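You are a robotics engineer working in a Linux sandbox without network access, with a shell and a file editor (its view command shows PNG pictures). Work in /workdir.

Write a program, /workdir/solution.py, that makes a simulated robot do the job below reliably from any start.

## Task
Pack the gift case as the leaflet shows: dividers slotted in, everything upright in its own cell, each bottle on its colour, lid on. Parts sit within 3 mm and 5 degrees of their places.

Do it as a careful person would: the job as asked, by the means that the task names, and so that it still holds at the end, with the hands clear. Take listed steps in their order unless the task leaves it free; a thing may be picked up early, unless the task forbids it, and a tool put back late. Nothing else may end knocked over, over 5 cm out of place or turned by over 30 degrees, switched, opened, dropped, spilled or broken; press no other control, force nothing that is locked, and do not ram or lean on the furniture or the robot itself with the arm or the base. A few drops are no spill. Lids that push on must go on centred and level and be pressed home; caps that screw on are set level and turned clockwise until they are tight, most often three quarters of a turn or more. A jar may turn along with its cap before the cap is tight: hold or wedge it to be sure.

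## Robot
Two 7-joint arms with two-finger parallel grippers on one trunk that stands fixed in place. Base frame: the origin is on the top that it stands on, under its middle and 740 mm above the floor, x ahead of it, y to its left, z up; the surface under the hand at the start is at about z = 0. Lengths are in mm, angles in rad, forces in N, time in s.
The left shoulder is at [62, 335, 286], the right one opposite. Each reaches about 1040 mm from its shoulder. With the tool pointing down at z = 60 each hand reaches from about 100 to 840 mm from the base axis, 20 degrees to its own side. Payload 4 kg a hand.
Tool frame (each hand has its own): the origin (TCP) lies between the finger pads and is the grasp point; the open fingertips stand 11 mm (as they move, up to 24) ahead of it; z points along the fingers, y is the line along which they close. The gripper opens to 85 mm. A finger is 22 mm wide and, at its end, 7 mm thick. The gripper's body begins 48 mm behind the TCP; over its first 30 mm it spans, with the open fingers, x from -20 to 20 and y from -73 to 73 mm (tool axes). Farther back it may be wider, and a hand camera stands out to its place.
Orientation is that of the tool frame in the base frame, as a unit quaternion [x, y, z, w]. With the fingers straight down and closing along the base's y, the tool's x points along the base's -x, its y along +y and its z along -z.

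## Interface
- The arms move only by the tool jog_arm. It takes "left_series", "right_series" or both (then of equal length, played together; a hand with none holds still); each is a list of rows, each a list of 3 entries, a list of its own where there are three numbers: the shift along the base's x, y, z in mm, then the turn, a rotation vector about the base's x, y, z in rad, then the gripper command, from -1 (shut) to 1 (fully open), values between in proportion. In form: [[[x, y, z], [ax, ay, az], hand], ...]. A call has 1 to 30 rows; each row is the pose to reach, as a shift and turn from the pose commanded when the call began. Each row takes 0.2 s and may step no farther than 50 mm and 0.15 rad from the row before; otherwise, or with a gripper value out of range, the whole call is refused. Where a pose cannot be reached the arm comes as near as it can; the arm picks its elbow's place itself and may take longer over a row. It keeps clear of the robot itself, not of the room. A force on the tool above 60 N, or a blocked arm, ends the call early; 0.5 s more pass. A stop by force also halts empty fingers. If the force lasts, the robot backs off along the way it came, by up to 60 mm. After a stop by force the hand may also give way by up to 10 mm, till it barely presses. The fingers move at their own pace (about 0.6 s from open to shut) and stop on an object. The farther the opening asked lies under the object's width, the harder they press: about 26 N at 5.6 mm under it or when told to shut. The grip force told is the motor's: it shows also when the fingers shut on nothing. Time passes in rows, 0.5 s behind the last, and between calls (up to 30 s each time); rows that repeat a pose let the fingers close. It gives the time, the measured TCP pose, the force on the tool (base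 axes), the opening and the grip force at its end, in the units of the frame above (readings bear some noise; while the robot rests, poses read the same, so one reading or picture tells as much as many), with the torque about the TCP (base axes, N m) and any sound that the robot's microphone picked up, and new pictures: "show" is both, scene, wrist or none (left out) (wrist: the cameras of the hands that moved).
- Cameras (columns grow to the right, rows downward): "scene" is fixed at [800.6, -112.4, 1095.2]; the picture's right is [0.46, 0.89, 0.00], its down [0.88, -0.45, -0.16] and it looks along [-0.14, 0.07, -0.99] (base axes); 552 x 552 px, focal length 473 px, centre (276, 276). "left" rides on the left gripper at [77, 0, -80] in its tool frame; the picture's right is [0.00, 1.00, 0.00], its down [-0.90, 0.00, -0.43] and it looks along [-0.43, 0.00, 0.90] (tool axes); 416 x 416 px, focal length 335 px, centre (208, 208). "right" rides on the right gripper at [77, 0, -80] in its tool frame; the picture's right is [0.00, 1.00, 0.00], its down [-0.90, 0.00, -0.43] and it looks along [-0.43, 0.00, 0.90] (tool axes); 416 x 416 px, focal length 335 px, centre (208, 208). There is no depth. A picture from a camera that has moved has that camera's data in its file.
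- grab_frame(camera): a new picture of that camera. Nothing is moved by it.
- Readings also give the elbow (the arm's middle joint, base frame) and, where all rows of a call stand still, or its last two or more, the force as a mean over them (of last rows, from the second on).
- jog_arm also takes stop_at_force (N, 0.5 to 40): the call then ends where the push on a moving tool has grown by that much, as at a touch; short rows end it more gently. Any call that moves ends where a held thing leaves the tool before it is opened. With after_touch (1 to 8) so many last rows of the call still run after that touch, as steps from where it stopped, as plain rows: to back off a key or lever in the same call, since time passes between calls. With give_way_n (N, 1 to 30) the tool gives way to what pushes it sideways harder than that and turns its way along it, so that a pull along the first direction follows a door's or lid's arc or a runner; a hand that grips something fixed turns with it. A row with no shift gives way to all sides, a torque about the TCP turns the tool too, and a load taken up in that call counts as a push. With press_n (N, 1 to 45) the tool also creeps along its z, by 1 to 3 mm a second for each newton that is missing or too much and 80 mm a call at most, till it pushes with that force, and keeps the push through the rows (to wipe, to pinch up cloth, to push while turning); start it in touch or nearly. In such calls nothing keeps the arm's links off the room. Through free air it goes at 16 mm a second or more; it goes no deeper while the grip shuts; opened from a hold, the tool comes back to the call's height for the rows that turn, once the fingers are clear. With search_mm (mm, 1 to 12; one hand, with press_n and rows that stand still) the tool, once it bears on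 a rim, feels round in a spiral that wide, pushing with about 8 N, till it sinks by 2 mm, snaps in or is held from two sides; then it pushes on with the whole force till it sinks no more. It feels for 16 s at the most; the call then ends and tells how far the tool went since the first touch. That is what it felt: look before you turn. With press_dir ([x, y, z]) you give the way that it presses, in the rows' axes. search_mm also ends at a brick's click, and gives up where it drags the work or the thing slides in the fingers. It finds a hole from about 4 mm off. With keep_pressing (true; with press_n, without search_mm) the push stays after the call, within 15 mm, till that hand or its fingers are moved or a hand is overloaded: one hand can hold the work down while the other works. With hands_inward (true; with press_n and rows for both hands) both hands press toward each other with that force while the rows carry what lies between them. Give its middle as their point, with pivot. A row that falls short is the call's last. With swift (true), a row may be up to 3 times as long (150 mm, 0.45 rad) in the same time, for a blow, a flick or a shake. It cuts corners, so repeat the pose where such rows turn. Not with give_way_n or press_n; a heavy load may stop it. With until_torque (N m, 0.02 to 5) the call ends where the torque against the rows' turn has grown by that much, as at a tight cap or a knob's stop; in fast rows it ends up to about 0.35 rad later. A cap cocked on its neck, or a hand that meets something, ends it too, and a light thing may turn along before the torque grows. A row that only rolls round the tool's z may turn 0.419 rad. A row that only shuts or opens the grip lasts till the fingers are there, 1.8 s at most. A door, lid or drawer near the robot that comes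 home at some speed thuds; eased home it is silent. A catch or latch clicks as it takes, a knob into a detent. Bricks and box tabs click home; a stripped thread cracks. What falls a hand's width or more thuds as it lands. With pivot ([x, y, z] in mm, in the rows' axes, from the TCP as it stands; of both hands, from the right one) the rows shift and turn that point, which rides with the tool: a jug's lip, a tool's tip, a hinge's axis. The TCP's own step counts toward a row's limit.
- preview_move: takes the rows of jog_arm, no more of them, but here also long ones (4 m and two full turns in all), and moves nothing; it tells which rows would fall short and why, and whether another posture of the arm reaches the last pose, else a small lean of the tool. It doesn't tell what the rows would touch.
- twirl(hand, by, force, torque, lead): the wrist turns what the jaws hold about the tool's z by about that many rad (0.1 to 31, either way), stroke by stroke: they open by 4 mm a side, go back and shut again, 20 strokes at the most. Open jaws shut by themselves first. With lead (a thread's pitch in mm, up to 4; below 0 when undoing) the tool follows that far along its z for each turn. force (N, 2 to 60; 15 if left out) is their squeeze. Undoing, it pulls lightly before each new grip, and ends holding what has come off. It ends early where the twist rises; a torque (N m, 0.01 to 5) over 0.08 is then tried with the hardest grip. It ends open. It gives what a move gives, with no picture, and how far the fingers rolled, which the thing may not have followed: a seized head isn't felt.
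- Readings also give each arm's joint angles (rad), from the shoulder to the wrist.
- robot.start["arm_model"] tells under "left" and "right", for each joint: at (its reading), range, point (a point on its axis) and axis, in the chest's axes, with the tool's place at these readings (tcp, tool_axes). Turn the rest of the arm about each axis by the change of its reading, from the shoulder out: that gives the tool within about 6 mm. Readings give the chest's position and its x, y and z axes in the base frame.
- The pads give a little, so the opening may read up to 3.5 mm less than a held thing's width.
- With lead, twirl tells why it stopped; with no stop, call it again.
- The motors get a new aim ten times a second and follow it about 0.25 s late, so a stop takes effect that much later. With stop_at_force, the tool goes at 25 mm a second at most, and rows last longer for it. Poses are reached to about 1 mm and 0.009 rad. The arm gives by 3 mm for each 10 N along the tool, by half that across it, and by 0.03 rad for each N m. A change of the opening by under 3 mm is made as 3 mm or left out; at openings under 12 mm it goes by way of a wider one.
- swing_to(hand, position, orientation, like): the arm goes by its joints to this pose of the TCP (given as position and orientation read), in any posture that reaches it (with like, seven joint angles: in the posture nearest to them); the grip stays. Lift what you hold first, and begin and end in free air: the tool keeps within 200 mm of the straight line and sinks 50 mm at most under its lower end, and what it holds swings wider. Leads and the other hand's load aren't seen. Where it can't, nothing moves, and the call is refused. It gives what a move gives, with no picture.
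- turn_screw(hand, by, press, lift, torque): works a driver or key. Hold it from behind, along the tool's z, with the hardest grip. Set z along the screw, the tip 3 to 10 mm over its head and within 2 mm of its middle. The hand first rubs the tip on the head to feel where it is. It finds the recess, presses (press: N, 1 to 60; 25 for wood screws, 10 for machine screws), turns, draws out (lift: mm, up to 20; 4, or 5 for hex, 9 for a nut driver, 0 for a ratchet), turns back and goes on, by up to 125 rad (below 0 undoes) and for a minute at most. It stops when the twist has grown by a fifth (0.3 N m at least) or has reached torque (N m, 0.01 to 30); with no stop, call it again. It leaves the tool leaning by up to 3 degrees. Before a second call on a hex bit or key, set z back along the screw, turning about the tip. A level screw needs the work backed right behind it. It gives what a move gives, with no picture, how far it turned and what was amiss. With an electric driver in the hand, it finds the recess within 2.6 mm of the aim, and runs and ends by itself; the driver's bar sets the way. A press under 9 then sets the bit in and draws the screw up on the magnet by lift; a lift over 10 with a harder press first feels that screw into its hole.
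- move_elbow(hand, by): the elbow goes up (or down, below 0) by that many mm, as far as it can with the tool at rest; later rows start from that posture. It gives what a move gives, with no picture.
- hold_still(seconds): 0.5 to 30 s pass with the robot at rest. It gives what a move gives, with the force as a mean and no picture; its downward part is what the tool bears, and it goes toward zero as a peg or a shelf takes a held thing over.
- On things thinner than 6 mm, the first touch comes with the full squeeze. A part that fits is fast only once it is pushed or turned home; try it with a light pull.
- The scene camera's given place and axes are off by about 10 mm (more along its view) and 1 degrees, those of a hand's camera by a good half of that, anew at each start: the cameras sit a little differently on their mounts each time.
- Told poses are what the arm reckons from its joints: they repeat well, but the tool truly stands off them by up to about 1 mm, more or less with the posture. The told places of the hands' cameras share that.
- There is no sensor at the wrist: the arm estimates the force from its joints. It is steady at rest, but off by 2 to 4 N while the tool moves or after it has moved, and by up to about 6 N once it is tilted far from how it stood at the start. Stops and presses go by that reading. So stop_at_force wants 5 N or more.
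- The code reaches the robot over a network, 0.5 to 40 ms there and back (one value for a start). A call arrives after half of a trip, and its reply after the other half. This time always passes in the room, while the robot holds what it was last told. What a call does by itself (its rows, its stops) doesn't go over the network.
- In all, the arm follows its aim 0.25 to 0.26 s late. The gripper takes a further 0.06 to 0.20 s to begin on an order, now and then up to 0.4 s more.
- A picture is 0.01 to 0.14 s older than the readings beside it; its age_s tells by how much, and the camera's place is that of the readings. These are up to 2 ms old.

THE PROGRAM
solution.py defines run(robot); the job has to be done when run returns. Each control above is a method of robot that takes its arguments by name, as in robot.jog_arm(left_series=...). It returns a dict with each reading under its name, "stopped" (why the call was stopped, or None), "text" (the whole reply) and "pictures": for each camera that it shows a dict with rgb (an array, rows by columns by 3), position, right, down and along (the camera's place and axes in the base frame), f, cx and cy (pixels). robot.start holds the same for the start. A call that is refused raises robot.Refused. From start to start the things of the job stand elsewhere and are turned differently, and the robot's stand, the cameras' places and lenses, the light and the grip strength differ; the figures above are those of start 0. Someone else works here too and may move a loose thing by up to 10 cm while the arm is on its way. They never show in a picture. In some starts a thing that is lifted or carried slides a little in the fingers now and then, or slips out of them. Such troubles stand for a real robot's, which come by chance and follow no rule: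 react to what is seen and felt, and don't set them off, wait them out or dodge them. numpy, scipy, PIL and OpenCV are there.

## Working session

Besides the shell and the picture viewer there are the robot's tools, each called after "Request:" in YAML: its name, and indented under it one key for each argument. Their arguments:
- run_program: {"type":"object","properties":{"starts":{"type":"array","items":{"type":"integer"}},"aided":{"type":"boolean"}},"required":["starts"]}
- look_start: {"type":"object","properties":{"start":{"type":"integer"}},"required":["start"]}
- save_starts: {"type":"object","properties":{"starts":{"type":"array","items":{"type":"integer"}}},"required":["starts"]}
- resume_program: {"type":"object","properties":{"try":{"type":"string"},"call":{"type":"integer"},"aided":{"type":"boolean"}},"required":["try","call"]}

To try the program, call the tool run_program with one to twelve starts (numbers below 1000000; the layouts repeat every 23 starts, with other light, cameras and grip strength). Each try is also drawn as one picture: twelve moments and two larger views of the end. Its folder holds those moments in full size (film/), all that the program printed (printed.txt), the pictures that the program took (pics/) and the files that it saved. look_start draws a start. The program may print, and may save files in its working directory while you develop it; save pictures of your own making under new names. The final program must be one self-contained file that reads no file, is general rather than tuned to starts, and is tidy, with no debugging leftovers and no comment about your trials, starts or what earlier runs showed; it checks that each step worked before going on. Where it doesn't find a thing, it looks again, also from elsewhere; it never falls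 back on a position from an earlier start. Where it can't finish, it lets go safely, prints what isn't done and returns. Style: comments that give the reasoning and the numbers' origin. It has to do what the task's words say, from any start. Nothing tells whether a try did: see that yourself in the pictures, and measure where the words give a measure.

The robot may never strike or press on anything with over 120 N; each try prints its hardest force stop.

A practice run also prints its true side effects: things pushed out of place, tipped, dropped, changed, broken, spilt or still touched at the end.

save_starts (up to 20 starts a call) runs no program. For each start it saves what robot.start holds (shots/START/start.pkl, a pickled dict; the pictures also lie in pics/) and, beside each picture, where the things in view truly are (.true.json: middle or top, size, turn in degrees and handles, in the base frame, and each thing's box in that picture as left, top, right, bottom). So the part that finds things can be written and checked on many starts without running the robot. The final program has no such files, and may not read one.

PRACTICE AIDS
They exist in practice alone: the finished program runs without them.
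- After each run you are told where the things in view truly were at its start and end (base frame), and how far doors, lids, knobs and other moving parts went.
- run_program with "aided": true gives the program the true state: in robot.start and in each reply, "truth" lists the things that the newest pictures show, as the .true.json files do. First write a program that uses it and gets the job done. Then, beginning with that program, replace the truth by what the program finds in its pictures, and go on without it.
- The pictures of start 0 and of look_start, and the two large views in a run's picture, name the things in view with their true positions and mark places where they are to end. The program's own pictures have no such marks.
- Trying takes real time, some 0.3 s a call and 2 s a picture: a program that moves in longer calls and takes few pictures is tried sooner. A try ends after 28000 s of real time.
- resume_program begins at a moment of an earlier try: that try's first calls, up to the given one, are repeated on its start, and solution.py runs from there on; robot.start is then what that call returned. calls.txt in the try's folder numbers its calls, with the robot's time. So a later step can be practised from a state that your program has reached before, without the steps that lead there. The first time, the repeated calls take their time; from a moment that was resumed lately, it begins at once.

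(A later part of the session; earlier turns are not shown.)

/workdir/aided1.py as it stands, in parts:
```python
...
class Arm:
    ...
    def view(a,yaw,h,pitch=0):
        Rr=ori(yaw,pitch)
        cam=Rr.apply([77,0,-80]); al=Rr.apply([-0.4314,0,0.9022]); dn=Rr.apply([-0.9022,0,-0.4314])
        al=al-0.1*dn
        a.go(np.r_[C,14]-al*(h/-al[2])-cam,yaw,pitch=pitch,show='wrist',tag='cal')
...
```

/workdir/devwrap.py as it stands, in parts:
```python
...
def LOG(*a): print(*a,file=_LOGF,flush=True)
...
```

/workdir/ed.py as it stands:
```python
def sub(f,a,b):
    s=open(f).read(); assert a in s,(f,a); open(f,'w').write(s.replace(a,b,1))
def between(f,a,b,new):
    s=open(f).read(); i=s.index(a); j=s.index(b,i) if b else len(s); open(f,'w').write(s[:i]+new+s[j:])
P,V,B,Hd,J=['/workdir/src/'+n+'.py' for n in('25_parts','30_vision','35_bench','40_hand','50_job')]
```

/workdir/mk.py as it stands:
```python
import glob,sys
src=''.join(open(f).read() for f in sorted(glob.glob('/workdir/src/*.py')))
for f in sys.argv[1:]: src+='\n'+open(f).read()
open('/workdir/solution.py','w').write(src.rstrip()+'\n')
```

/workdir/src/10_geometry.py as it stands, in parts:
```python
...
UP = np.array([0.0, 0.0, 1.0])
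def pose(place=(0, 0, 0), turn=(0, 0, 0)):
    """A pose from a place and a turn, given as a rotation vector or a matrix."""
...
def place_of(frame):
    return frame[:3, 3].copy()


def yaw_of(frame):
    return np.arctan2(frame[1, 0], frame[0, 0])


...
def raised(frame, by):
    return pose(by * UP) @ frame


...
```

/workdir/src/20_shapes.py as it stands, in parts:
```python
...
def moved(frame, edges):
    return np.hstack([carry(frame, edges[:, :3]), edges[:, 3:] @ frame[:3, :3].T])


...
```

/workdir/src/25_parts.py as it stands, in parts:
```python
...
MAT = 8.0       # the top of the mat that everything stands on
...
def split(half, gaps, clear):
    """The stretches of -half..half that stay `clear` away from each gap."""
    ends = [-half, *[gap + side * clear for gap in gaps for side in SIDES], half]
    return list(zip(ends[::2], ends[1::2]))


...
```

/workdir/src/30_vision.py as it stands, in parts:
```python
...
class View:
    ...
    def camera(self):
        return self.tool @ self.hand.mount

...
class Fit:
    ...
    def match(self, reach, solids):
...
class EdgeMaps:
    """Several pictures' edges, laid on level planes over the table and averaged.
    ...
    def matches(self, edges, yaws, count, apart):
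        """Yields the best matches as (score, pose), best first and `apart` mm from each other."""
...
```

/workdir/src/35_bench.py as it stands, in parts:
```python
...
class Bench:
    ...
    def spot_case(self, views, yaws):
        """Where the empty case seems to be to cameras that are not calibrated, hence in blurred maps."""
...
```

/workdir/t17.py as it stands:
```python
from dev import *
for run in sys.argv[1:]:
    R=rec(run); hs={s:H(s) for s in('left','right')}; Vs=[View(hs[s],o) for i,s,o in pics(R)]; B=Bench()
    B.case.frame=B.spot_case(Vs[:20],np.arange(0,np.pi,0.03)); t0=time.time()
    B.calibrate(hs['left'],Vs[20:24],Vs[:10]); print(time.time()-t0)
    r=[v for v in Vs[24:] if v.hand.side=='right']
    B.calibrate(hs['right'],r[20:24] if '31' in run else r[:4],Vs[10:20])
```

```bash
cd /workdir && python - <<'E'
from ed import *
between(B,"    def spot_case","        # The black dot",'''    def spot_case(self, views, yaws, rises=(0,)):
        """Where the empty case seems to be to cameras that are not calibrated, hence in blurred maps.
        To a camera that is off along its line of sight, it seems higher or lower as well."""
        maps = EdgeMaps(views, 2.5)
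        score, frame = max(((score, raised(frame, rise)) for rise in rises for score, frame in maps.matches(
            moved(pose(rise * UP), self.case.marks), yaws, 1, 0)), key=lambda match: match[0])
        LOG("spot", score, place_of(frame), yaw_of(frame))
''')
between(B,"        seeming = [","        for views, shape, reaches",'''        yaws = yaw_of(self.case.frame) + np.linspace(-0.06, 0.06, 5)
        seeming = [self.spot_case([view], yaws, (-12, 0, 12)) for view in around]
        first = np.linalg.lstsq(np.vstack([np.c_[np.eye(3, 2), -view.camera[:3, :3]] for view in around]),
                                np.concatenate([place_of(frame) - MAT * UP for frame in seeming]), rcond=None)[0]
        x = [*first[:2], MAT, yaw_of(seeming[0]), *first[2:], 0, 0, 0]
''')
E
python t17.py 013_start26 | cut -c1-170; python mk.py devwrap.py
```

```text
spot 0.5105722546577454 [524.  24.   8.] 1.56
spot 0.4395068287849426 [526.  22.  20.] 1.56
spot 0.42586275935173035 [524.  22.  20.] 1.56
spot 0.4421437382698059 [524.  18.  20.] 1.56
spot 0.4366345703601837 [528.  18.  20.] 1.56
calibrate left [525.24  20.2    8.49   1.57] [-2.57 -4.46 13.47] [ 7.21  2.35 -3.63] 0.93 0.8512747875354107 [525.51  20.02  -2.02  -6.66  10.09]
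3.9600799083709717
spot 0.4372832775115967 [522.  18.   8.] 1.5719140885311007
spot 0.4533657729625702 [524.  22.   8.] 1.5719140885311007
spot 0.43814393877983093 [526.  20.   8.] 1.5719140885311007
spot 0.4279833436012268 [526.  18.   8.] 1.5719140885311007
calibrate right [524.42  19.6    9.03   1.57] [ 0.31 -0.08 -4.43] [-8.88  1.97 -5.22] 0.93 0.8158640226628895 [524.5   19.5    1.     1.79   0.89]
```

Request:
run_program:
  starts: [31,41,26,29]

```text
start 31: the program ran to its end; ended at 1206 s after 618 calls; force stops 0; side effects: none; picture: runs/014_start31/film.png
truly, at the start (base frame, mm): long divider middle [560.0, -270.0, 36.0], turned 90.0 degrees; short divider middle [660.0, -335.0, 36.0], turned 90.0 degrees; short divider middle [660.0, -205.0, 36.0], turned 90.0 degrees; short divider middle [610.0, -335.0, 36.0], turned 90.0 degrees; short divider middle [610.0, -205.0, 36.0], turned 90.0 degrees; cherry gift bottle middle [587.0, 272.0, 55.0], turned -168.0 degrees; ginger gift bottle middle [664.0, -4.0, 55.0], turned -35.0 degrees; lemon gift bottle middle [460.0, 406.0, 55.0], turned -100.0 degrees; mint gift bottle middle [607.0, 414.0, 55.0], turned -58.0 degrees; vanilla gift bottle middle [529.0, 353.0, 55.0], turned 161.0 degrees; cinnamon gift bottle middle [387.0, -7.0, 55.0], turned 108.0 degrees; elderberry gift bottle middle [695.0, 384.0, 55.0], turned -5.0 degrees; lavender gift bottle middle [606.0, 210.0, 55.0], turned -62.0 degrees; recipe tube middle [529.0, 443.0, 53.0], turned 84.0 degrees; bar measure middle [592.0, 349.0, 51.0], turned -81.0 degrees; gift case lid middle [480.0, -254.0, 56.0], turned -84.0 degrees
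truly, at the end (base frame, mm): gift case lid middle [526.0, 20.0, 84.0], turned -90.0 degrees; tape dispenser middle [550.0, 650.0, 196.0], turned -90.0 degrees; cheesecloth middle [270.0, -409.0, 28.0], its own corners [[286.0, -390.0, 9.0], [327.0, -301.0, 5.0], [294.0, -473.0, 30.0], [230.0, -557.0, 1.0]], 21% lying open
Looking for the short divider 4 again: it slipped out of the fingers.
The case is packed and closed.

start 41: the program ran to its end; ended at 833 s after 444 calls; force stops 0; side effects: none; picture: runs/014_start41/film.png
truly, at the start (base frame, mm): long divider middle [510.0, -170.0, 36.0], turned 90.0 degrees; short divider middle [610.0, -235.0, 36.0], turned 90.0 degrees; short divider middle [610.0, -105.0, 36.0], turned 90.0 degrees; short divider middle [560.0, -235.0, 36.0], turned 90.0 degrees; short divider middle [560.0, -105.0, 36.0], turned 90.0 degrees; cherry gift bottle middle [562.0, 379.0, 55.0], turned -136.0 degrees; ginger gift bottle middle [602.0, 232.0, 55.0], turned 157.0 degrees; lemon gift bottle middle [388.0, 520.0, 55.0], turned 106.0 degrees; mint gift bottle middle [628.0, 525.0, 55.0], turned 56.0 degrees; vanilla gift bottle middle [461.0, 473.0, 55.0], turned -3.0 degrees; cinnamon gift bottle middle [348.0, 107.0, 55.0], turned -135.0 degrees; elderberry gift bottle middle [565.0, 451.0, 55.0], turned 79.0 degrees; lavender gift bottle middle [335.0, 250.0, 55.0], turned -95.0 degrees; recipe tube middle [495.0, 540.0, 53.0], turned -87.0 degrees; bar measure middle [647.0, 401.0, 51.0], turned -75.0 degrees; gift case lid middle [400.0, -170.0, 56.0], turned 90.0 degrees
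truly, at the end (base frame, mm): long divider middle [475.0, 120.0, 42.0], turned -90.0 degrees; short divider middle [475.0, 187.0, 42.0], turned 180.0 degrees; short divider middle [474.0, 53.0, 42.0], turned -180.0 degrees; short divider middle [475.0, 143.0, 42.0], turned -180.0 degrees; short divider middle [475.0, 97.0, 42.0], turned -180.0 degrees; cherry gift bottle middle [562.0, 379.0, 55.0], turned -136.0 degrees; ginger gift bottle middle [602.0, 232.0, 55.0], turned 157.0 degrees; lemon gift bottle middle [388.0, 520.0, 55.0], turned 106.0 degrees; mint gift bottle middle [628.0, 525.0, 55.0], turned 56.0 degrees; vanilla gift bottle middle [461.0, 473.0, 55.0], turned -3.0 degrees; cinnamon gift bottle middle [348.0, 107.0, 55.0], turned -135.0 degrees; elderberry gift bottle middle [565.0, 451.0, 55.0], turned 79.0 degrees; lavender gift bottle middle [335.0, 250.0, 55.0], turned -95.0 degrees; recipe tube middle [452.0, 119.0, 59.0], turned -102.0 degrees; bar measure middle [498.0, 120.0, 57.0], turned -90.0 degrees; gift case lid middle [400.0, -170.0, 56.0], turned 90.0 degrees
Looking for the recipe tube again: the recipe tube is not where it was last seen.
Stopped: the recipe tube could not be found.
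Not done: recipe tube, green bottle, yellow bottle, orange bottle, red bottle, blue bottle, purple bottle, brown bottle, cream bottle, lid.

start 26: the program ran to its end; ended at 1235 s after 635 calls; force stops 0; side effects: none; picture: runs/014_start26/film.png
truly, at the start (base frame, mm): long divider middle [560.0, -270.0, 36.0], turned 90.0 degrees; short divider middle [660.0, -335.0, 36.0], turned 90.0 degrees; short divider middle [660.0, -205.0, 36.0], turned 90.0 degrees; short divider middle [610.0, -335.0, 36.0], turned 90.0 degrees; short divider middle [610.0, -205.0, 36.0], turned 90.0 degrees; cherry gift bottle middle [698.0, 293.0, 55.0], turned 174.0 degrees; ginger gift bottle middle [386.0, 97.0, 55.0], turned 57.0 degrees; lemon gift bottle middle [384.0, 299.0, 55.0], turned -67.0 degrees; mint gift bottle middle [461.0, 444.0, 55.0], turned -58.0 degrees; vanilla gift bottle middle [553.0, 374.0, 55.0], turned 85.0 degrees; cinnamon gift bottle middle [517.0, 183.0, 55.0], turned -126.0 degrees; elderberry gift bottle middle [610.0, 266.0, 55.0], turned 67.0 degrees; lavender gift bottle middle [412.0, -7.0, 55.0], turned 132.0 degrees; recipe tube middle [615.0, 409.0, 53.0], turned 20.0 degrees; bar measure middle [481.0, 338.0, 51.0], turned 147.0 degrees; gift case lid middle [450.0, -270.0, 56.0], turned 90.0 degrees
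truly, at the end (base frame, mm): gift case lid middle [526.0, 21.0, 84.0], turned 90.0 degrees; tape dispenser middle [550.0, 650.0, 196.0], turned -90.0 degrees; cheesecloth middle [270.0, -409.0, 28.0], its own corners [[286.0, -391.0, 9.0], [327.0, -301.0, 5.0], [294.0, -474.0, 30.0], [230.0, -557.0, 1.0]], 21% lying open
Looking round: the case is not where it was last seen.
The case is packed and closed.

start 29: the program ran to its end; ended at 364 s after 180 calls; force stops 0; side effects: gift short is still touched; picture: runs/014_start29/film.png
truly, at the start (base frame, mm): long divider middle [560.0, -370.0, 36.0], turned 90.0 degrees; short divider middle [660.0, -435.0, 36.0], turned 90.0 degrees; short divider middle [660.0, -305.0, 36.0], turned 90.0 degrees; short divider middle [610.0, -435.0, 36.0], turned 90.0 degrees; short divider middle [610.0, -305.0, 36.0], turned 90.0 degrees; cherry gift bottle middle [696.0, 235.0, 55.0], turned -12.0 degrees; ginger gift bottle middle [626.0, -47.0, 55.0], turned 9.0 degrees; lemon gift bottle middle [453.0, 260.0, 55.0], turned 20.0 degrees; mint gift bottle middle [646.0, 333.0, 55.0], turned 6.0 degrees; vanilla gift bottle middle [570.0, 215.0, 55.0], turned 161.0 degrees; cinnamon gift bottle middle [430.0, -30.0, 55.0], turned -101.0 degrees; elderberry gift bottle middle [635.0, 170.0, 55.0], turned 56.0 degrees; lavender gift bottle middle [391.0, 64.0, 55.0], turned -5.0 degrees; recipe tube middle [510.0, 334.0, 53.0], turned -107.0 degrees; bar measure middle [635.0, 240.0, 51.0], turned 90.0 degrees; gift case lid middle [450.0, -370.0, 56.0], turned 90.0 degrees
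truly, at the end (base frame, mm): long divider middle [525.0, -81.0, 42.0], turned -90.0 degrees; short divider middle [450.0, -430.0, 303.0], turned 90.0 degrees; short divider middle [660.0, -305.0, 36.0], turned 90.0 degrees; short divider middle [610.0, -435.0, 36.0], turned 90.0 degrees; short divider middle [610.0, -305.0, 36.0], turned 90.0 degrees; cherry gift bottle middle [696.0, 235.0, 55.0], turned -12.0 degrees; ginger gift bottle middle [626.0, -47.0, 55.0], turned 9.0 degrees; lemon gift bottle middle [453.0, 260.0, 55.0], turned 20.0 degrees; mint gift bottle middle [646.0, 333.0, 55.0], turned 6.0 degrees; vanilla gift bottle middle [570.0, 215.0, 55.0], turned 161.0 degrees; cinnamon gift bottle middle [430.0, -30.0, 55.0], turned -101.0 degrees; elderberry gift bottle middle [635.0, 170.0, 55.0], turned 56.0 degrees; lavender gift bottle middle [391.0, 64.0, 55.0], turned -5.0 degrees; recipe tube middle [510.0, 334.0, 53.0], turned -107.0 degrees; bar measure middle [635.0, 240.0, 51.0], turned 90.0 degrees; gift case lid middle [450.0, -370.0, 56.0], turned 90.0 degrees
Stopped: the short divider 1 does not go in.
Not done: short divider 1, short divider 2, short divider 3, short divider 4, measure, recipe tube, green bottle, yellow bottle, orange bottle, red bottle, blue bottle, purple bottle, brown bottle, cream bottle, lid.
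```

```bash
cd /workdir; sed -n '/=== pack recipe/,$p' runs/014_start41/log.txt | grep -v "^  #\|settle" | head -12 | cut -c1-170; echo; sed -n '/=== pack short divider 1/,$p' runs/014_start29/log.txt | grep -v "settle\|show\|jog l\| 3 \[" | cut -c1-170 | head -50
```

```text
=== pack recipe tube
refit recipe tube 1 [493.99 540.51   8.  ] [ 0.06  0.33 -0.46 -0.  ] 0.91 [159]
refit recipe tube 1 [494.27 540.35   8.  ] [ 0.28 -0.17 -0.19 -0.  ] 0.87 [159 166]
sight 4 sup [0.89 0.91] [275 127] dcase [0.34 0.17 0.36] -1.0 dpart [ 2.69  0.28 -3.12] [ 2. 20. -0.]
   foot [  0.65   0.87 106.84] tilt 22 held [-0.67  0.69 99.66]
sight 1 sup [0.94 0.83] [218 127] dcase [-0.06 -0.06  0.51] -0.1 dpart [ 0.47 -0.17  0.46] [-2.  3.  0.]
   foot [-0.35 -0.51 61.72] tilt 6 held [ -0.76   0.47 100.12]
sight 1 sup [0.91 0.83] [222 110] dcase [ 0.13 -0.07 -0.05] -0.2 dpart [-0.8   0.1   1.54] [-6. -2. -0.]
   foot [-0.34  0.19 39.61] tilt 9 held [-0.14  0.33 98.71]
   down [-0.84  0.29 -0.39]
sight 1 sup [0.93 0.86] [244 130] dcase [-0.28 -0.09  0.39] 0.2 dpart [-1.36 -0.55 -0.36] [ 1. 53. -0.]
   seated [-4.29  3.41 -0.63] tilt 53

=== pack short divider 1
  #98 jog r 227.7 22 [584.8, -321.1, 206.3] F [1.3, -0.2, 0.5] w 14.1  
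  #99 jog r 231.0 14 [614.8, -436.5, 220.6] F [0.8, 0.3, -0.6] w 14.1  
refit short divider 1 1 [ 659.39 -435.93    8.  ] [ 0.05 -0.07  0.02  0.  ] 0.94 [179]
  #101 jog r 233.1 4 [660.1, -435.9, 143.8] F [0.6, 0.8, 0.1] w 14.1  
  #102 jog r 235.8 11 [658.9, -436.1, 100.3] F [1.1, 0.8, 0.7] w 14.1 {'stop_at_force': 6} 
refit short divider 1 1 [ 659.01 -435.62    8.  ] [ 0.31  0.38  0.25 -0.  ] 0.94 [178 181]
  #104 jog r 238.6 8 [658.8, -435.7, 71.6] F [0.2, 0.2, 1.4] w 14.1 {'stop_at_force': 6} 
  #106 jog r 242.2 8 [659.0, -435.7, 189.4] F [1.0, 0.4, 0.8] w 2.9  
  #107 jog r 246.3 18 [525.1, -147.2, 189.4] F [1.1, 0.1, 0.4] w 2.9  
sight 1 sup [0.95 0.96 0.96 0.93] [388  97 287 136] dcase [-0.02 -0.5   0.46] -1.0 dpart [ 0.2  -0.23  0.3 ] [ 8. -9. 14.]
   foot [ -0.85  -1.01 110.75] tilt 15 held [-0.26  0.09 64.65]
  #114 jog r 261.2 13 [524.7, -147.3, 140.8] F [1.5, 0.3, 0.4] w 2.9 {'stop_at_force': 6} 
sight 1 sup [0.96 0.98 0.95 0.86] [314  97 259 124] dcase [-0.08 -0.1   0.5 ] 0.3 dpart [-0.03  0.09  0.96] [ 1. -2.  0.]
   foot [ 0.13 -0.38 62.11] tilt 3 held [-0.44  0.14 64.3 ]
  #120 jog r 271.8 25 [524.8, -147.7, 120.5] F [0.6, 0.3, 0.9] w 2.9 {'stop_at_force': 6} stopped in row 25 (right hand): the force on the tool changed by as much as was 
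   BLOCKED
  #121 jog r 273.5 6 [525.0, -147.9, 144.8] F [0.6, -0.4, -0.3] w 2.9  
sight 1 sup [0.92 0.98 0.95 0.87] [337  97 260 126] dcase [-0.14 -0.16  0.7 ] 0.0 dpart [-0.05  0.09  0.15] [ 0.  2. -0.]
   foot [ 0.11 -0.43 65.96] tilt 3 held [-0.29  0.14 64.44]
  #124 jog r 275.8 1 [525.2, -147.5, 140.4] F [1.3, 0.4, 1.0] w 2.9 {'stop_at_force': 6} 
sight 1 sup [0.95 0.98 0.94 0.85] [312  97 258 124] dcase [0.26 0.18 0.35] -0.0 dpart [ 0.02 -0.16  0.56] [2. 0. 0.]
   foot [ 0.16  0.11 61.88] tilt 3 held [-0.3   0.17 64.12]
  #130 jog r 286.2 24 [524.8, -148.0, 120.6] F [1.7, 1.6, 1.2] w 2.9 {'stop_at_force': 6} stopped in row 24 (right hand): the force on the tool changed by as much as was 
   BLOCKED
  #131 jog r 287.9 6 [524.8, -148.3, 144.3] F [0.9, 0.4, 0.6] w 2.9  
sight 1 sup [0.95 0.96 0.93 0.86] [351  97 261 126] dcase [-0.14 -0.04  0.67] 0.5 dpart [-0.21  0.23  0.17] [-1. -0. -1.]
   foot [ 0.66 -0.01 65.68] tilt 3 held [-0.3   0.05 64.42]
  #134 jog r 290.2 1 [524.8, -147.8, 139.7] F [0.5, 0.5, 1.0] w 2.9 {'stop_at_force': 6} 
sight 1 sup [0.94 0.98 0.95 0.83] [313  97 258 125] dcase [ 0.03 -0.03  0.61] -0.3 dpart [-0.02  0.15  0.6 ] [ 0. -3.  1.]
   foot [-0.12  0.09 62.47] tilt 2 held [-0.29  0.03 64.53]
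  #138 jog r 298.3 25 [524.6, -148.0, 120.3] F [0.6, 2.2, 1.6] w 2.9 {'stop_at_force': 6} stopped in row 24 (right hand): the force on the tool changed by as much as was 
   BLOCKED
  #139 jog r 300.2 7 [525.0, -148.2, 145.4] F [1.0, 1.3, 1.2] w 2.9  
sight 1 sup [0.94 0.98 0.95 0.87] [364  97 262 126] dcase [-0.15 -0.02  0.67] -0.1 dpart [-0.12  0.18  0.4 ] [ 0.  1. -1.]
   foot [ 0.28 -0.03 66.6 ] tilt 3 held [-0.24  0.12 64.3 ]
  #142 jog r 302.8 2 [525.6, -147.8, 139.6] F [1.0, 0.8, 1.1] w 2.9 {'stop_at_force': 6} 
sight 1 sup [0.95 0.98 0.94 0.86] [320  97 259 125] dcase [0.29 0.09 0.63] 0.7 dpart [ 0.13 -0.05  0.81] [ 0. -2.  1.]
   foot [ 0.4   0.6  61.89] tilt 2 held [-0.35  0.19 64.31]
sight 1 sup [0.94 0.98 0.95 0.86] [313  97 258 125] dcase [-0.02 -0.12  0.46] -0.6 dpart [-0.07  0.11  0.49] [-1. -2. -0.]
   foot [-0.18 -0.   62.22] tilt 2 held [-0.38  0.07 64.38]
  #155 jog r 320.3 25 [524.8, -148.0, 120.7] F [1.0, 1.5, 1.2] w 2.9 {'stop_at_force': 6} stopped in row 25 (right hand): the force on the tool changed by as much as was 
   BLOCKED
  #156 jog r 322.1 6 [525.6, -148.2, 144.4] F [0.3, 1.8, 0.5] w 2.9  
sight 1 sup [0.95 0.98 0.94 0.84] [347  97 261 125] dcase [-0.14 -0.04  0.61] 0.2 dpart [-0.11  0.18  0.37] [-0. -1.  0.]
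   foot [-0.33 -0.1  65.79] tilt 1 held [-0.3   0.13 64.21]
  #159 jog r 324.4 1 [525.1, -148.6, 140.7] F [1.0, 0.2, 0.4] w 2.9 {'stop_at_force': 6} 
sight 1 sup [0.92 0.98 0.95 0.84] [312  97 258 126] dcase [0.   0.22 0.52] -0.2 dpart [0.09 0.23 0.52] [ 0. -2.  0.]
   foot [-0.39  0.09 61.88] tilt 1 held [-0.45  0.16 64.42]
  #166 jog r 335.9 24 [525.0, -148.2, 120.6] F [1.4, 1.3, -0.1] w 2.9 {'stop_at_force': 6} stopped in row 24 (right hand): the force on the tool changed by as much as was
```

```bash
cd /workdir && cat > sm.py <<'E'
import sys,re,numpy as np
np.set_printoptions(precision=1,suppress=True,linewidth=200)
def arr(l,k=0): return np.array(re.findall(r'\[([^\]]*)\]',l)[k].replace(',',' ').split(),float)
for run in sys.argv[1:]:
    print('##',run)
    for blk in open(f'runs/{run}/log.txt').read().split('=== pack ')[1:]:
        L=blk.split('\n'); S=[arr(l) for l in L if l.startswith('sight')]; N=[arr(l,1) for l in L if l.startswith('sight')]
        rf=[float(re.findall(r'\] ([\d.]+) \[',l)[-1]) for l in L if l.startswith('refit')]
        g=lambda key:[l for l in L if l.strip().startswith(key)]
        held=[arr(l,1) for l in g('foot')]
        print(f'{L[0][:15]:15}','rf',min(rf,default=0),'n',len(S),'sup',*(np.round(np.min(S,0),2) if S else []),'edges',*(np.min(N,0).astype(int) if S else []),'B'*len(g('BLOCKED')),
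              'held',*(held[-1:]),'down',*[arr(l)[2].round(1) for l in g('down')],'seat',*[f"{arr(l)}{l.split('tilt')[1]}" for l in g('seated')])
E
python sm.py 014_start31 014_start26
```

```text
## 014_start31
long divider    rf 0.9 n 5 sup 0.93 0.76 0.97 0.71 edges 362 93 296 228  held [-0.3 -0.2 64.7] down -0.4 seat [-0.2  2.   4.3] 30 [-0.1  0.9 -0.8] 6
short divider 1 rf 0.94 n 6 sup 0.9 0.8 0.95 0.79 edges 175 94 242 97  held [ 0.5 -0.2 64.8] down 16.4 seat [-0.  -1.8 -0.5] 26
short divider 2 rf 0.92 n 4 sup 0.95 0.83 0.98 0.84 edges 225 94 251 98  held [ 0.6 -0.1 65.2] down 16.8 seat [ 0.4 -1.  -0.6] 23
short divider 3 rf 0.92 n 4 sup 0.97 0.81 0.97 0.82 edges 176 92 220 97  held [ 0.6 -0.2 64.8] down 17.0 seat [-0.1 -1.5 -0.6] 27
short divider 4 rf 0.92 n 0 sup edges  held down seat
short divider 4 rf 0.72 n 0 sup edges  held down seat
short divider 4 rf 0.96 n 4 sup 0.89 0.89 0.96 0.76 edges 134 92 182 97  held [-0.  -0.3 67.6] down 16.4 seat [ 0.3 -1.1 -0.6] 21
measure         rf 0.83 n 4 sup 0.89 0.76 edges 312 110  held [ 1.5 -0.7 91.5] down 1.2 seat [0.3 0.  0.8] 9
recipe tube     rf 0.83 n 5 sup 0.87 0.82 edges 212 117  held [ 0.3  0.5 96.6] down 0.2 seat [-0.3  0.9  1.3] 21
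green bottle    rf 0.92 n 4 sup 0.9 0.82 edges 120 91  held [  0.6  -0.1 100. ] down 0.8 seat [-1.1  0.8  1.3] 8
yellow bottle   rf 0.93 n 5 sup 0.88 0.87 edges 118 91  held [  1.6   0.1 100.2] down 0.5 seat [-0.6  0.2  1. ] 10
orange bottle   rf 0.92 n 4 sup 0.82 0.88 edges 209 102  held [-9.5 -0.2 99.1] down 0.5 seat [ 0.5 -0.2  0.7] 13
red bottle      rf 0.96 n 4 sup 0.89 0.87 edges 43 93  held [-0.8  1.  99.9] down 0.5 seat [-4.9  3.8 -2.9] 78
red bottle      rf 0.81 n 4 sup 0.85 0.91 edges 150 120  held [ 1.9 -0.1 99.3] down 0.9 seat [ 0.4 -0.4  0.5] 10
blue bottle     rf 0.9 n 4 sup 0.86 0.85 edges 126 86  held [  1.1  -0.2 100.5] down 0.2 seat [-2.3  1.4 -1.1] 24
blue bottle     rf 0.7 n 4 sup 0.82 0.91 edges 130 90  held [  0.1   0.2 100.7] down -0.0 seat [-2.2  0.6 -0.8] 18
purple bottle   rf 0.81 n 4 sup 0.82 0.87 edges 129 87  held [  1.    0.3 100.2] down 0.5 seat [-1.   0.7 -0.7] 21
brown bottle    rf 0.92 n 4 sup 0.8 0.94 edges 76 107  held [ 1.3 -0.4 99.9] down 0.7 seat [ 0.6 -0.   0.3] 5
cream bottle    rf 0.88 n 5 sup 0.77 0.63 edges 14 97  held [ 1.8 -0.4 99.1] down 1.2 seat [ 1.8 -0.1 12.2] 21
cream bottle    rf 0.93 n 4 sup 0.86 0.85 edges 35 114  held [ 1.5  0.1 99.1] down 1.3 seat [0.7 1.1 0.9] 13
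lid             rf 0.98 n 5 sup 0.0 1.0 0.97 0.97 edges 0 54 65 338  held [ -0.4  -0.3 104.5] down 0.1 seat [-0.6 -0.2 -0.8] 2
## 014_start26
long divider    rf 0.94 n 5 sup 0.88 1.0 0.99 0.78 edges 399 38 296 226  held [-0.3 -0.5 63.9] down 0.1 seat [ 0.8  0.5 -0.8] 11
short divider 1 rf 0.95 n 4 sup 0.92 0.95 0.98 0.79 edges 238 74 246 97  held [ 0.8 -0.1 64.9] down 16.0 seat [-0.1  0.6 -0.6] 5
short divider 2 rf 0.95 n 4 sup 0.94 0.93 0.96 0.71 edges 272 74 252 97  held [ 1.  -0.1 65.2] down 16.4 seat [ 0.   0.2 -0.7] 10
short divider 3 rf 0.93 n 5 sup 0.93 0.97 0.97 0.7 edges 231 74 220 99  held [ 0.7 -0.2 64.8] down 16.8 seat [ 1.3 -0.1 -0.7] 9
short divider 4 rf 0.94 n 4 sup 0.88 1.0 0.94 0.68 edges 172 74 175 98  held [ 0.3 -0.2 65.3] down 16.8 seat [ 0.5  0.1 -0.5] 4
measure         rf 0.74 n 4 sup 0.86 0.7 edges 302 107  held [-0.9 -0.5 91.9] down 0.7 seat [0.7 0.4 0.7] 14
recipe tube     rf 0.82 n 4 sup 0.89 0.76 edges 216 130  held [ 0.3  1.1 98.6] down -0.7 seat [-3.2  3.8 -0.1] 42
recipe tube     rf 0.72 n 4 sup 0.87 0.77 edges 217 130  held [-1.6  0.4 98.8] down -0.7 seat [-1.2  1.6  2. ] 2
green bottle    rf 0.79 n 4 sup 0.91 0.81 edges 108 93  held [-0.9  1.  99.8] down 0.6 seat [-1.9  1.8  0.7] 27
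green bottle    rf 0.72 n 5 sup 0.91 0.84 edges 108 94  held [ 0.4  0.1 99.3] down 1.0 seat [-1.2  1.4  0.4] 26
yellow bottle   rf 0.88 n 6 sup 0.85 0.82 edges 96 88  held [ 0.5  0.8 99.7] down 0.8 seat [-1.3  1.7  1.3] 9
orange bottle   rf 0.92 n 10 sup 0.84 0.88 edges 171 82 BB held [  1.4   0.7 100.3] down 0.9 seat [ 0.9 -0.8  0.8] 7
red bottle      rf 0.87 n 4 sup 0.84 0.76 edges 37 98  held [ 0.7  0.1 99.9] down 0.9 seat [-0.8  0.7  1.7] 9
blue bottle     rf 0.89 n 5 sup 0.83 0.83 edges 43 89  held [ 1.8  0.5 99.6] down 1.0 seat [-1.4 -1.3  1. ] 18
purple bottle   rf 0.79 n 4 sup 0.82 0.8 edges 57 91  held [  2.1   0.1 100.2] down 0.4 seat [-0.1 -0.7  0.4] 12
brown bottle    rf 0.93 n 5 sup 0.77 0.69 edges 82 112  held [  1.4   0.4 100.4] down 1.1 seat [-2.7 -3.4 -0.6] 64
brown bottle    rf 0.87 n 4 sup 0.85 0.83 edges 78 91  held [  0.2  -0.5 100.5] down -0.3 seat [ 0.2 -0.3  0.4] 4
cream bottle    rf 0.85 n 8 sup 0.62 0.51 edges 12 98  held [ 1.8  0.4 99.4] down 1.3 seat [-0.2 -1.7 17.6] 15
cream bottle    rf 0.8 n 4 sup 0.8 0.84 edges 39 87  held [ 1.1  0.1 99.8] down 0.6 seat [1.1 0.3 0.8] 9
lid             rf 1.0 n 4 sup 0.0 1.0 0.96 0.96 edges 0 66 66 337  held [  0.   -0.5 105. ] down -0.2 seat [ 0.3  0.2 -1.3] 3
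```

```bash
cd /workdir && ls && wc -l src/* && cat src/10_geometry* src/20_shapes* src/25_parts*
```

```text
aided0.py
aided1.py
ba0.py
cal.pkl
cal2.pkl
cal3.pkl
col.pkl
dev.py
devwrap.py
e1.py
e2.py
ed.py
geo.py
ld.py
mk.py
montage.py
mot.py
pics
runs
sh.py
shots
sm.py
solution.py
src
start0
t1.py
t10.py
t11.py
t12.py
t13.py
t14.py
t15.py
t16.py
t17.py
t2.py
t3.py
t4.py
t5.py
t6.py
t7.py
t8.py
t9.py
v
xs.py
   58 src/10_geometry.py
   94 src/20_shapes.py
  171 src/25_parts.py
  216 src/30_vision.py
  206 src/35_bench.py
  156 src/40_hand.py
  284 src/50_job.py
 1185 total
import numpy as np
import cv2
from scipy.optimize import linear_sum_assignment
from scipy.spatial.transform import Rotation

# ------------------------------------------------------------------------------------------
# Poses: 4 x 4 matrices, in mm and rad
# ------------------------------------------------------------------------------------------

UP = np.array([0.0, 0.0, 1.0])


def pose(place=(0, 0, 0), turn=(0, 0, 0)):
    """A pose from a place and a turn, given as a rotation vector or a matrix."""
    turn = np.array(turn, float)
    result = np.eye(4)
    result[:3, :3] = turn if turn.ndim == 2 else cv2.Rodrigues(turn)[0]
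    result[:3, 3] = place
    return result


def upright(x, y, z=0.0, yaw=0.0):
    return pose((x, y, z), (0, 0, yaw))


def inverse(frame):
    return pose(-frame[:3, 3] @ frame[:3, :3], frame[:3, :3].T)


def carry(frame, points):
    """Points given in a frame, expressed in that frame's parent."""
    return np.asarray(points, float) @ frame[:3, :3].T + frame[:3, 3]


def place_of(frame):
    return frame[:3, 3].copy()


def yaw_of(frame):
    return np.arctan2(frame[1, 0], frame[0, 0])


def turn_between(start, end):
    """The rotation vector, in base axes, that turns one frame's axes into the other's."""
    return Rotation.from_matrix(end[:3, :3] @ start[:3, :3].T).as_rotvec()


def raised(frame, by):
    return pose(by * UP) @ frame


def wrap(angle, period=2 * np.pi):
    return (angle + period / 2) % period - period / 2


def unit(vectors):
    return vectors / (np.linalg.norm(vectors, axis=-1, keepdims=True) + 1e-12)


# ------------------------------------------------------------------------------------------
# Shapes: the edges that a camera can see of a thing, and the solids that hide other edges
# ------------------------------------------------------------------------------------------

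def line(start, end, step=3.0):
    """Samples along an edge: rows of a point and the edge's direction there."""
    start, end = np.array(start, float), np.array(end, float)
    count = max(2, round(np.linalg.norm(end - start) / step))
    points = start + np.outer((np.arange(count) + 0.5) / count, end - start)
    return np.hstack([points, np.tile(unit(end - start), (count, 1))])


def circle(x, y, z, radius, count=32):
    angle = np.arange(count) * 2 * np.pi / count
    cos, sin = np.cos(angle), np.sin(angle)
    return np.c_[x + radius * cos, y + radius * sin, 0 * cos + z, -sin, cos, 0 * cos]


def rectangle(half_x, half_y, z, step=3.0):
    corners = [(-half_x, -half_y, z), (half_x, -half_y, z), (half_x, half_y, z), (-half_x, half_y, z)]
    return np.vstack([line(corners[k - 1], corners[k], step) for k in range(4)])


def moved(frame, edges):
    return np.hstack([carry(frame, edges[:, :3]), edges[:, 3:] @ frame[:3, :3].T])


class Box:
    """A solid between two corners of a frame."""

    def __init__(self, low, high, frame=np.eye(4)):
        self.low, self.high, self.frame = np.minimum(low, high), np.maximum(low, high), frame

    def within(self, frame):
        return Box(self.low, self.high, frame @ self.frame)

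    def span(self, start, step):
        """Where lines start + t * step, in the box's own frame, enter and leave it."""
        step = np.where(abs(step) < 1e-9, 1e-9, step)
        one, other = (self.low - start) / step, (self.high - start) / step
        return np.minimum(one, other).max(1), np.maximum(one, other).min(1)

    def hides(self, points, eye):
        """Whether the lines from points to an eye run through the solid for more than a graze."""
        own = inverse(self.frame)
        start = carry(own, points)
        enter, leave = self.span(start, unit(carry(own, eye) - start))
        return np.minimum(leave, np.linalg.norm(points - eye, axis=1)) - np.maximum(enter, 0) > 1.0


class Cylinder(Box):
    """A solid round a frame's z axis."""

    def __init__(self, radius, bottom, top, frame=np.eye(4)):
        super().__init__((-radius, -radius, bottom), (radius, radius, top), frame)

    def within(self, frame):
        return Cylinder(self.high[0], self.low[2], self.high[2], frame @ self.frame)

    def span(self, start, step):
        enter, leave = super().span(start, step)
        a = (step[:, :2] ** 2).sum(1) + 1e-12
        middle = -(start[:, :2] * step[:, :2]).sum(1) / a
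        square = middle ** 2 - ((start[:, :2] ** 2).sum(1) - self.high[0] ** 2) / a
        half = np.sqrt(np.maximum(square, 0))
        return np.maximum(enter, middle - half), np.minimum(leave, middle + half)


class Shape:
    """A rigid thing in its own frame. Its `outline` edges are rounded or faint, so they count
    only where they stand out against the background."""

    def __init__(self, edges, solids=(), outline=()):
        self.edges, self.solids = np.vstack([*edges, *outline]), list(solids)
        self.outline = np.arange(len(self.edges)) >= sum(map(len, edges))

    def within(self, frame):
        edges = moved(frame, self.edges)
        return Shape([edges[~self.outline]], [solid.within(frame) for solid in self.solids],
                     [edges[self.outline]])

    def __add__(self, other):
        return Shape([self.edges[~self.outline], other.edges[~other.outline]], self.solids + other.solids,
                     [self.edges[self.outline], other.edges[other.outline]])

    def shows(self, eye):
        """Which edges count from a viewpoint that is given in the shape's frame."""
        shown = np.ones(len(self.edges), bool)
        points = self.edges[self.outline, :3]
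        for solid in self.solids if len(points) else ():
            shown[self.outline] &= ~solid.hides(points, 2 * points - eye)
        return shown


# ------------------------------------------------------------------------------------------
# The parts. Sizes in mm are measured on the parts themselves. Each part's frame lies in the
# middle of its foot, with x along its length and z up.
# ------------------------------------------------------------------------------------------

MAT = 8.0       # the top of the mat that everything stands on
FLOOR = 6.0     # the case's floor, above its foot
SHOULDER = 28.0  # the step that the lid comes to rest on
RIM = 50.0
PITCH = 45.0    # from cell to cell
CROSSINGS = PITCH * np.array([-1.5, -0.5, 0.5, 1.5])  # the short dividers' places along the case
DIVIDER_HEIGHT = 56.0
SIDES = (-1, 1)


def split(half, gaps, clear):
    """The stretches of -half..half that stay `clear` away from each gap."""
    ends = [-half, *[gap + side * clear for gap in gaps for side in SIDES], half]
    return list(zip(ends[::2], ends[1::2]))


def case_shape(dots):
    """Inner walls 222 x 87 with grooves 3.8 wide, a bevelled rim, a lip of 237 x 102 that takes
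    the lid, and a body of 244 x 109."""
    edges = [*dots, rectangle(111, 43.5, FLOOR, 6)]
    solids = [Box((-122, -54.5, 0), (122, 54.5, FLOOR - 0.5))]
    for side in SIDES:
        for offset in (-1.9, 1.9):
            feet = [(x + offset, side * 43.5) for x in CROSSINGS] + [(side * 111, offset)]
            edges += [line((*foot, FLOOR + 3), (*foot, RIM - 6), 4) for foot in feet]
        for inner, outer, top in ((0, 11, SHOULDER), (0, 7.3, RIM - 9), (0, 5.2, RIM - 3), (1.1, 5.2, RIM - 0.5)):
            solids += [Box((-111 - outer, side * (43.5 + inner), 0), (111 + outer, side * (43.5 + outer), top)),
                       Box((side * (111 + inner), -43.5 - outer, 0), (side * (111 + outer), 43.5 + outer, top))]
    outline = [rectangle(111 + out, 43.5 + out, z, 4)
               for out, z in ((5.2, RIM - 0.5), (7.3, RIM - 9), (10.9, SHOULDER), (10.9, 0))]
    return Shape(edges, solids, outline)


def divider_shape(half, slots, slots_up):
    """A board 3 thick. Its slots are 3.8 wide and reach half way; on their side all corners
    are tapered over 6 mm, which the edges leave out."""
    top = DIVIDER_HEIGHT
    slotted, plain, inward = (top, 0, -1) if slots_up else (0, top, 1)
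    edges = []
    for y in (-1.5, 1.5):
        edges.append(line((-half, y, plain), (half, y, plain)))
        edges += [line((a, y, slotted), (b, y, slotted)) for a, b in split(half - 3, slots, 5)]
        edges += [line((side * half, y, plain), (side * half, y, slotted + 6 * inward), 2) for side in SIDES]
        edges += [line((x + side * 1.9, y, top / 2), (x + side * 1.9, y, slotted + 6 * inward))
                  for x in slots for side in SIDES]
    edges += [line((side * half, -1, plain), (side * half, 1, plain)) for side in SIDES]
    return Shape(edges, [Box((-half, -1.5, 0), (half, 1.5, top))])


def lid_shape():
    """A box of 244 x 109 x 78, with a handle of 70 x 14 x 18 whose edges are rounded."""
    corners = [line((a * 122, b * 54.5, 0), (a * 122, b * 54.5, 78)) for a in SIDES for b in SIDES]
    return Shape([rectangle(122, 54.5, 78), rectangle(122, 54.5, 0), *corners],
                 [Box((-122, -54.5, 0), (122, 54.5, 78)), Box((-35, -7, 78), (35, 7, 96))])


class Thing:
    """Something on the mat. `marks` are the level edges that it is searched by, and `half` is
    half the size of its footprint."""

    proof = 0.5  # the share of its edges that must be found for it to count as seen

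    def __init__(self, name, shape, marks, half):
        self.name, self.shape, self.half = name, shape, np.array(half, float)
        self.marks = moved(upright(0, 0, MAT), np.vstack(marks))
        self.frame = None  # where it was last seen


class Case(Thing):
    proof = 0.65  # in its grain, even a wrong pose finds half of the edges

    def __init__(self, dots):
        self.dots = [circle(x, y, FLOOR, 15.7) for x, y in dots]
        super().__init__("case", case_shape(self.dots), [*self.dots, rectangle(114, 46.5, RIM, 2)], (122, 54.5))


class Part(Thing):
    """A thing to pack. Heights of its foot count from its seat, which is a pose in the case."""

    depth = 16     # from its top down to the fingertips
    release = 0    # the height at which the fingers let go
    push = 10      # N; well above the 2 to 4 N by which the force reading errs
    aim = 0.6      # how closely it is lined up: a cell leaves a bottle 1.5 mm a side
    packed = False

    def __init__(self, name, shape, marks, half, seat):
        super().__init__(name, shape, marks, half)
        self.seat = seat

    def facing(self, frame, yaw):
        """The same pose or its half turn, whichever has its x axis nearer to a yaw."""
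        return frame @ upright(0, 0, 0, np.pi * np.round((yaw - yaw_of(frame)) / np.pi))


class Divider(Part):
    height, width, opening = DIVIDER_HEIGHT, 3, 14  # the lid may stand just 25 mm from a divider
    aim = 0.35                                      # the grooves leave it 0.5 mm at each end
    entry, entered = RIM - FLOOR, RIM - FLOOR - 6   # it first meets the case; it is in the grooves

    def __init__(self, name, half, slots, slots_up, seat):
        marks = [line((-half, y, self.height), (half, y, self.height), 2) for y in (-1.5, 1.5)]
        # Crosswise marks beyond the ends count against an edge that runs on.
        marks += [line((side * x, -2, self.height), (side * x, 2, self.height), 1.5)
                  for side in SIDES for x in np.arange(half, half + 12, 3)]
        super().__init__(name, divider_shape(half, slots, slots_up), marks, (half, 1.5), seat)


class ShortDivider(Divider):
    """It is held right over the crossing, so the fingertips must stop above the long divider.
    From there it slides down its grooves."""

    entry, release = DIVIDER_HEIGHT, Part.depth + 1


class Item(Part):
    """A bottle, the tube or the measure, as a stack of cylinders (radius, bottom, top). All three
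    end in a top of 28 mm: a cap or cork with a chamfer of 1 mm, or the measure's sharp rim."""

    width, opening = 28, 40
    entry, entered = DIVIDER_HEIGHT, RIM - FLOOR - 6

    def __init__(self, name, column, row, stack, colours, hollow=False):
        self.height, self.colours = stack[-1][2] + 1, colours
        top = [circle(0, 0, self.height - 0.3, radius) for radius in (11.4, 14.4)] if hollow else [
            circle(0, 0, self.height - 0.5, 13.7)]
        outline = [circle(0, 0, z, radius, 48) for radius, low, high in stack
                   for z in np.linspace(low, high, round((high - low) / 3) + 1)]
        solids = [Cylinder(radius - 0.1, low, high) for radius, low, high in stack]
        super().__init__(name, Shape(top, [*solids, Cylinder(10, 0, self.height - 1)], outline),
                         [circle(0, 0, self.height, 14, 64)], (stack[0][0],) * 2,
                         upright(column * PITCH, row * PITCH / 2, FLOOR))

    def facing(self, frame, yaw):
        return upright(*place_of(frame), yaw)


class Lid(Part):
    height, width, opening = 96, 14, 36
    entry, entered = RIM - SHOULDER, RIM - SHOULDER - 6
    push = 30

    def __init__(self):
        super().__init__("lid", lid_shape(), [rectangle(122, 54.5, 78), rectangle(35, 7, 94, 1)], (122, 54.5),
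                         upright(0, 0, SHOULDER))


def leaflet():
    """The parts in the leaflet's order. Row 1 is the one with the black dot. The colours are
    those of an item's side and of its top in an evenly exposed picture."""
    parts = [Divider("long divider", 113.5, CROSSINGS, True, upright(0, 0, FLOOR))]
    parts += [ShortDivider(f"short divider {k + 1}", 46, [0], False, upright(x, 0, FLOOR, np.pi / 2))
              for k, x in enumerate(CROSSINGS)]
    parts += [Item("measure", 0, -1, [(18, 0, 1), (14.4, 69, 85)], [(86, 88, 90), (200, 200, 200)], True),
              Item("recipe tube", 0, 1, [(17, 1, 67), (14, 72, 89)], [(30, 30, 30), (210, 175, 130)])]
    parts += [Item(name + " bottle", column, row, [(19.5, 4, 62), (14, 77, 93)], colours)
              for name, column, row, *colours in (
                  ("green", 2, 1, (48, 78, 51), (100, 180, 120)),
                  ("yellow", 1, 1, (131, 118, 40), (250, 245, 115)),
                  ("orange", -1, 1, (160, 93, 46), (250, 165, 85)),
                  ("red", -2, 1, (106, 44, 46), (220, 92, 100)),
                  ("blue", 2, -1, (79, 91, 140), (135, 162, 245)),
                  ("purple", 1, -1, (73, 44, 71), (145, 90, 155)),
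                  ("brown", -1, -1, (81, 57, 45), (168, 112, 90)),
                  ("cream", -2, -1, (134, 123, 106), (252, 248, 228)))]
    return parts + [Lid()]
```

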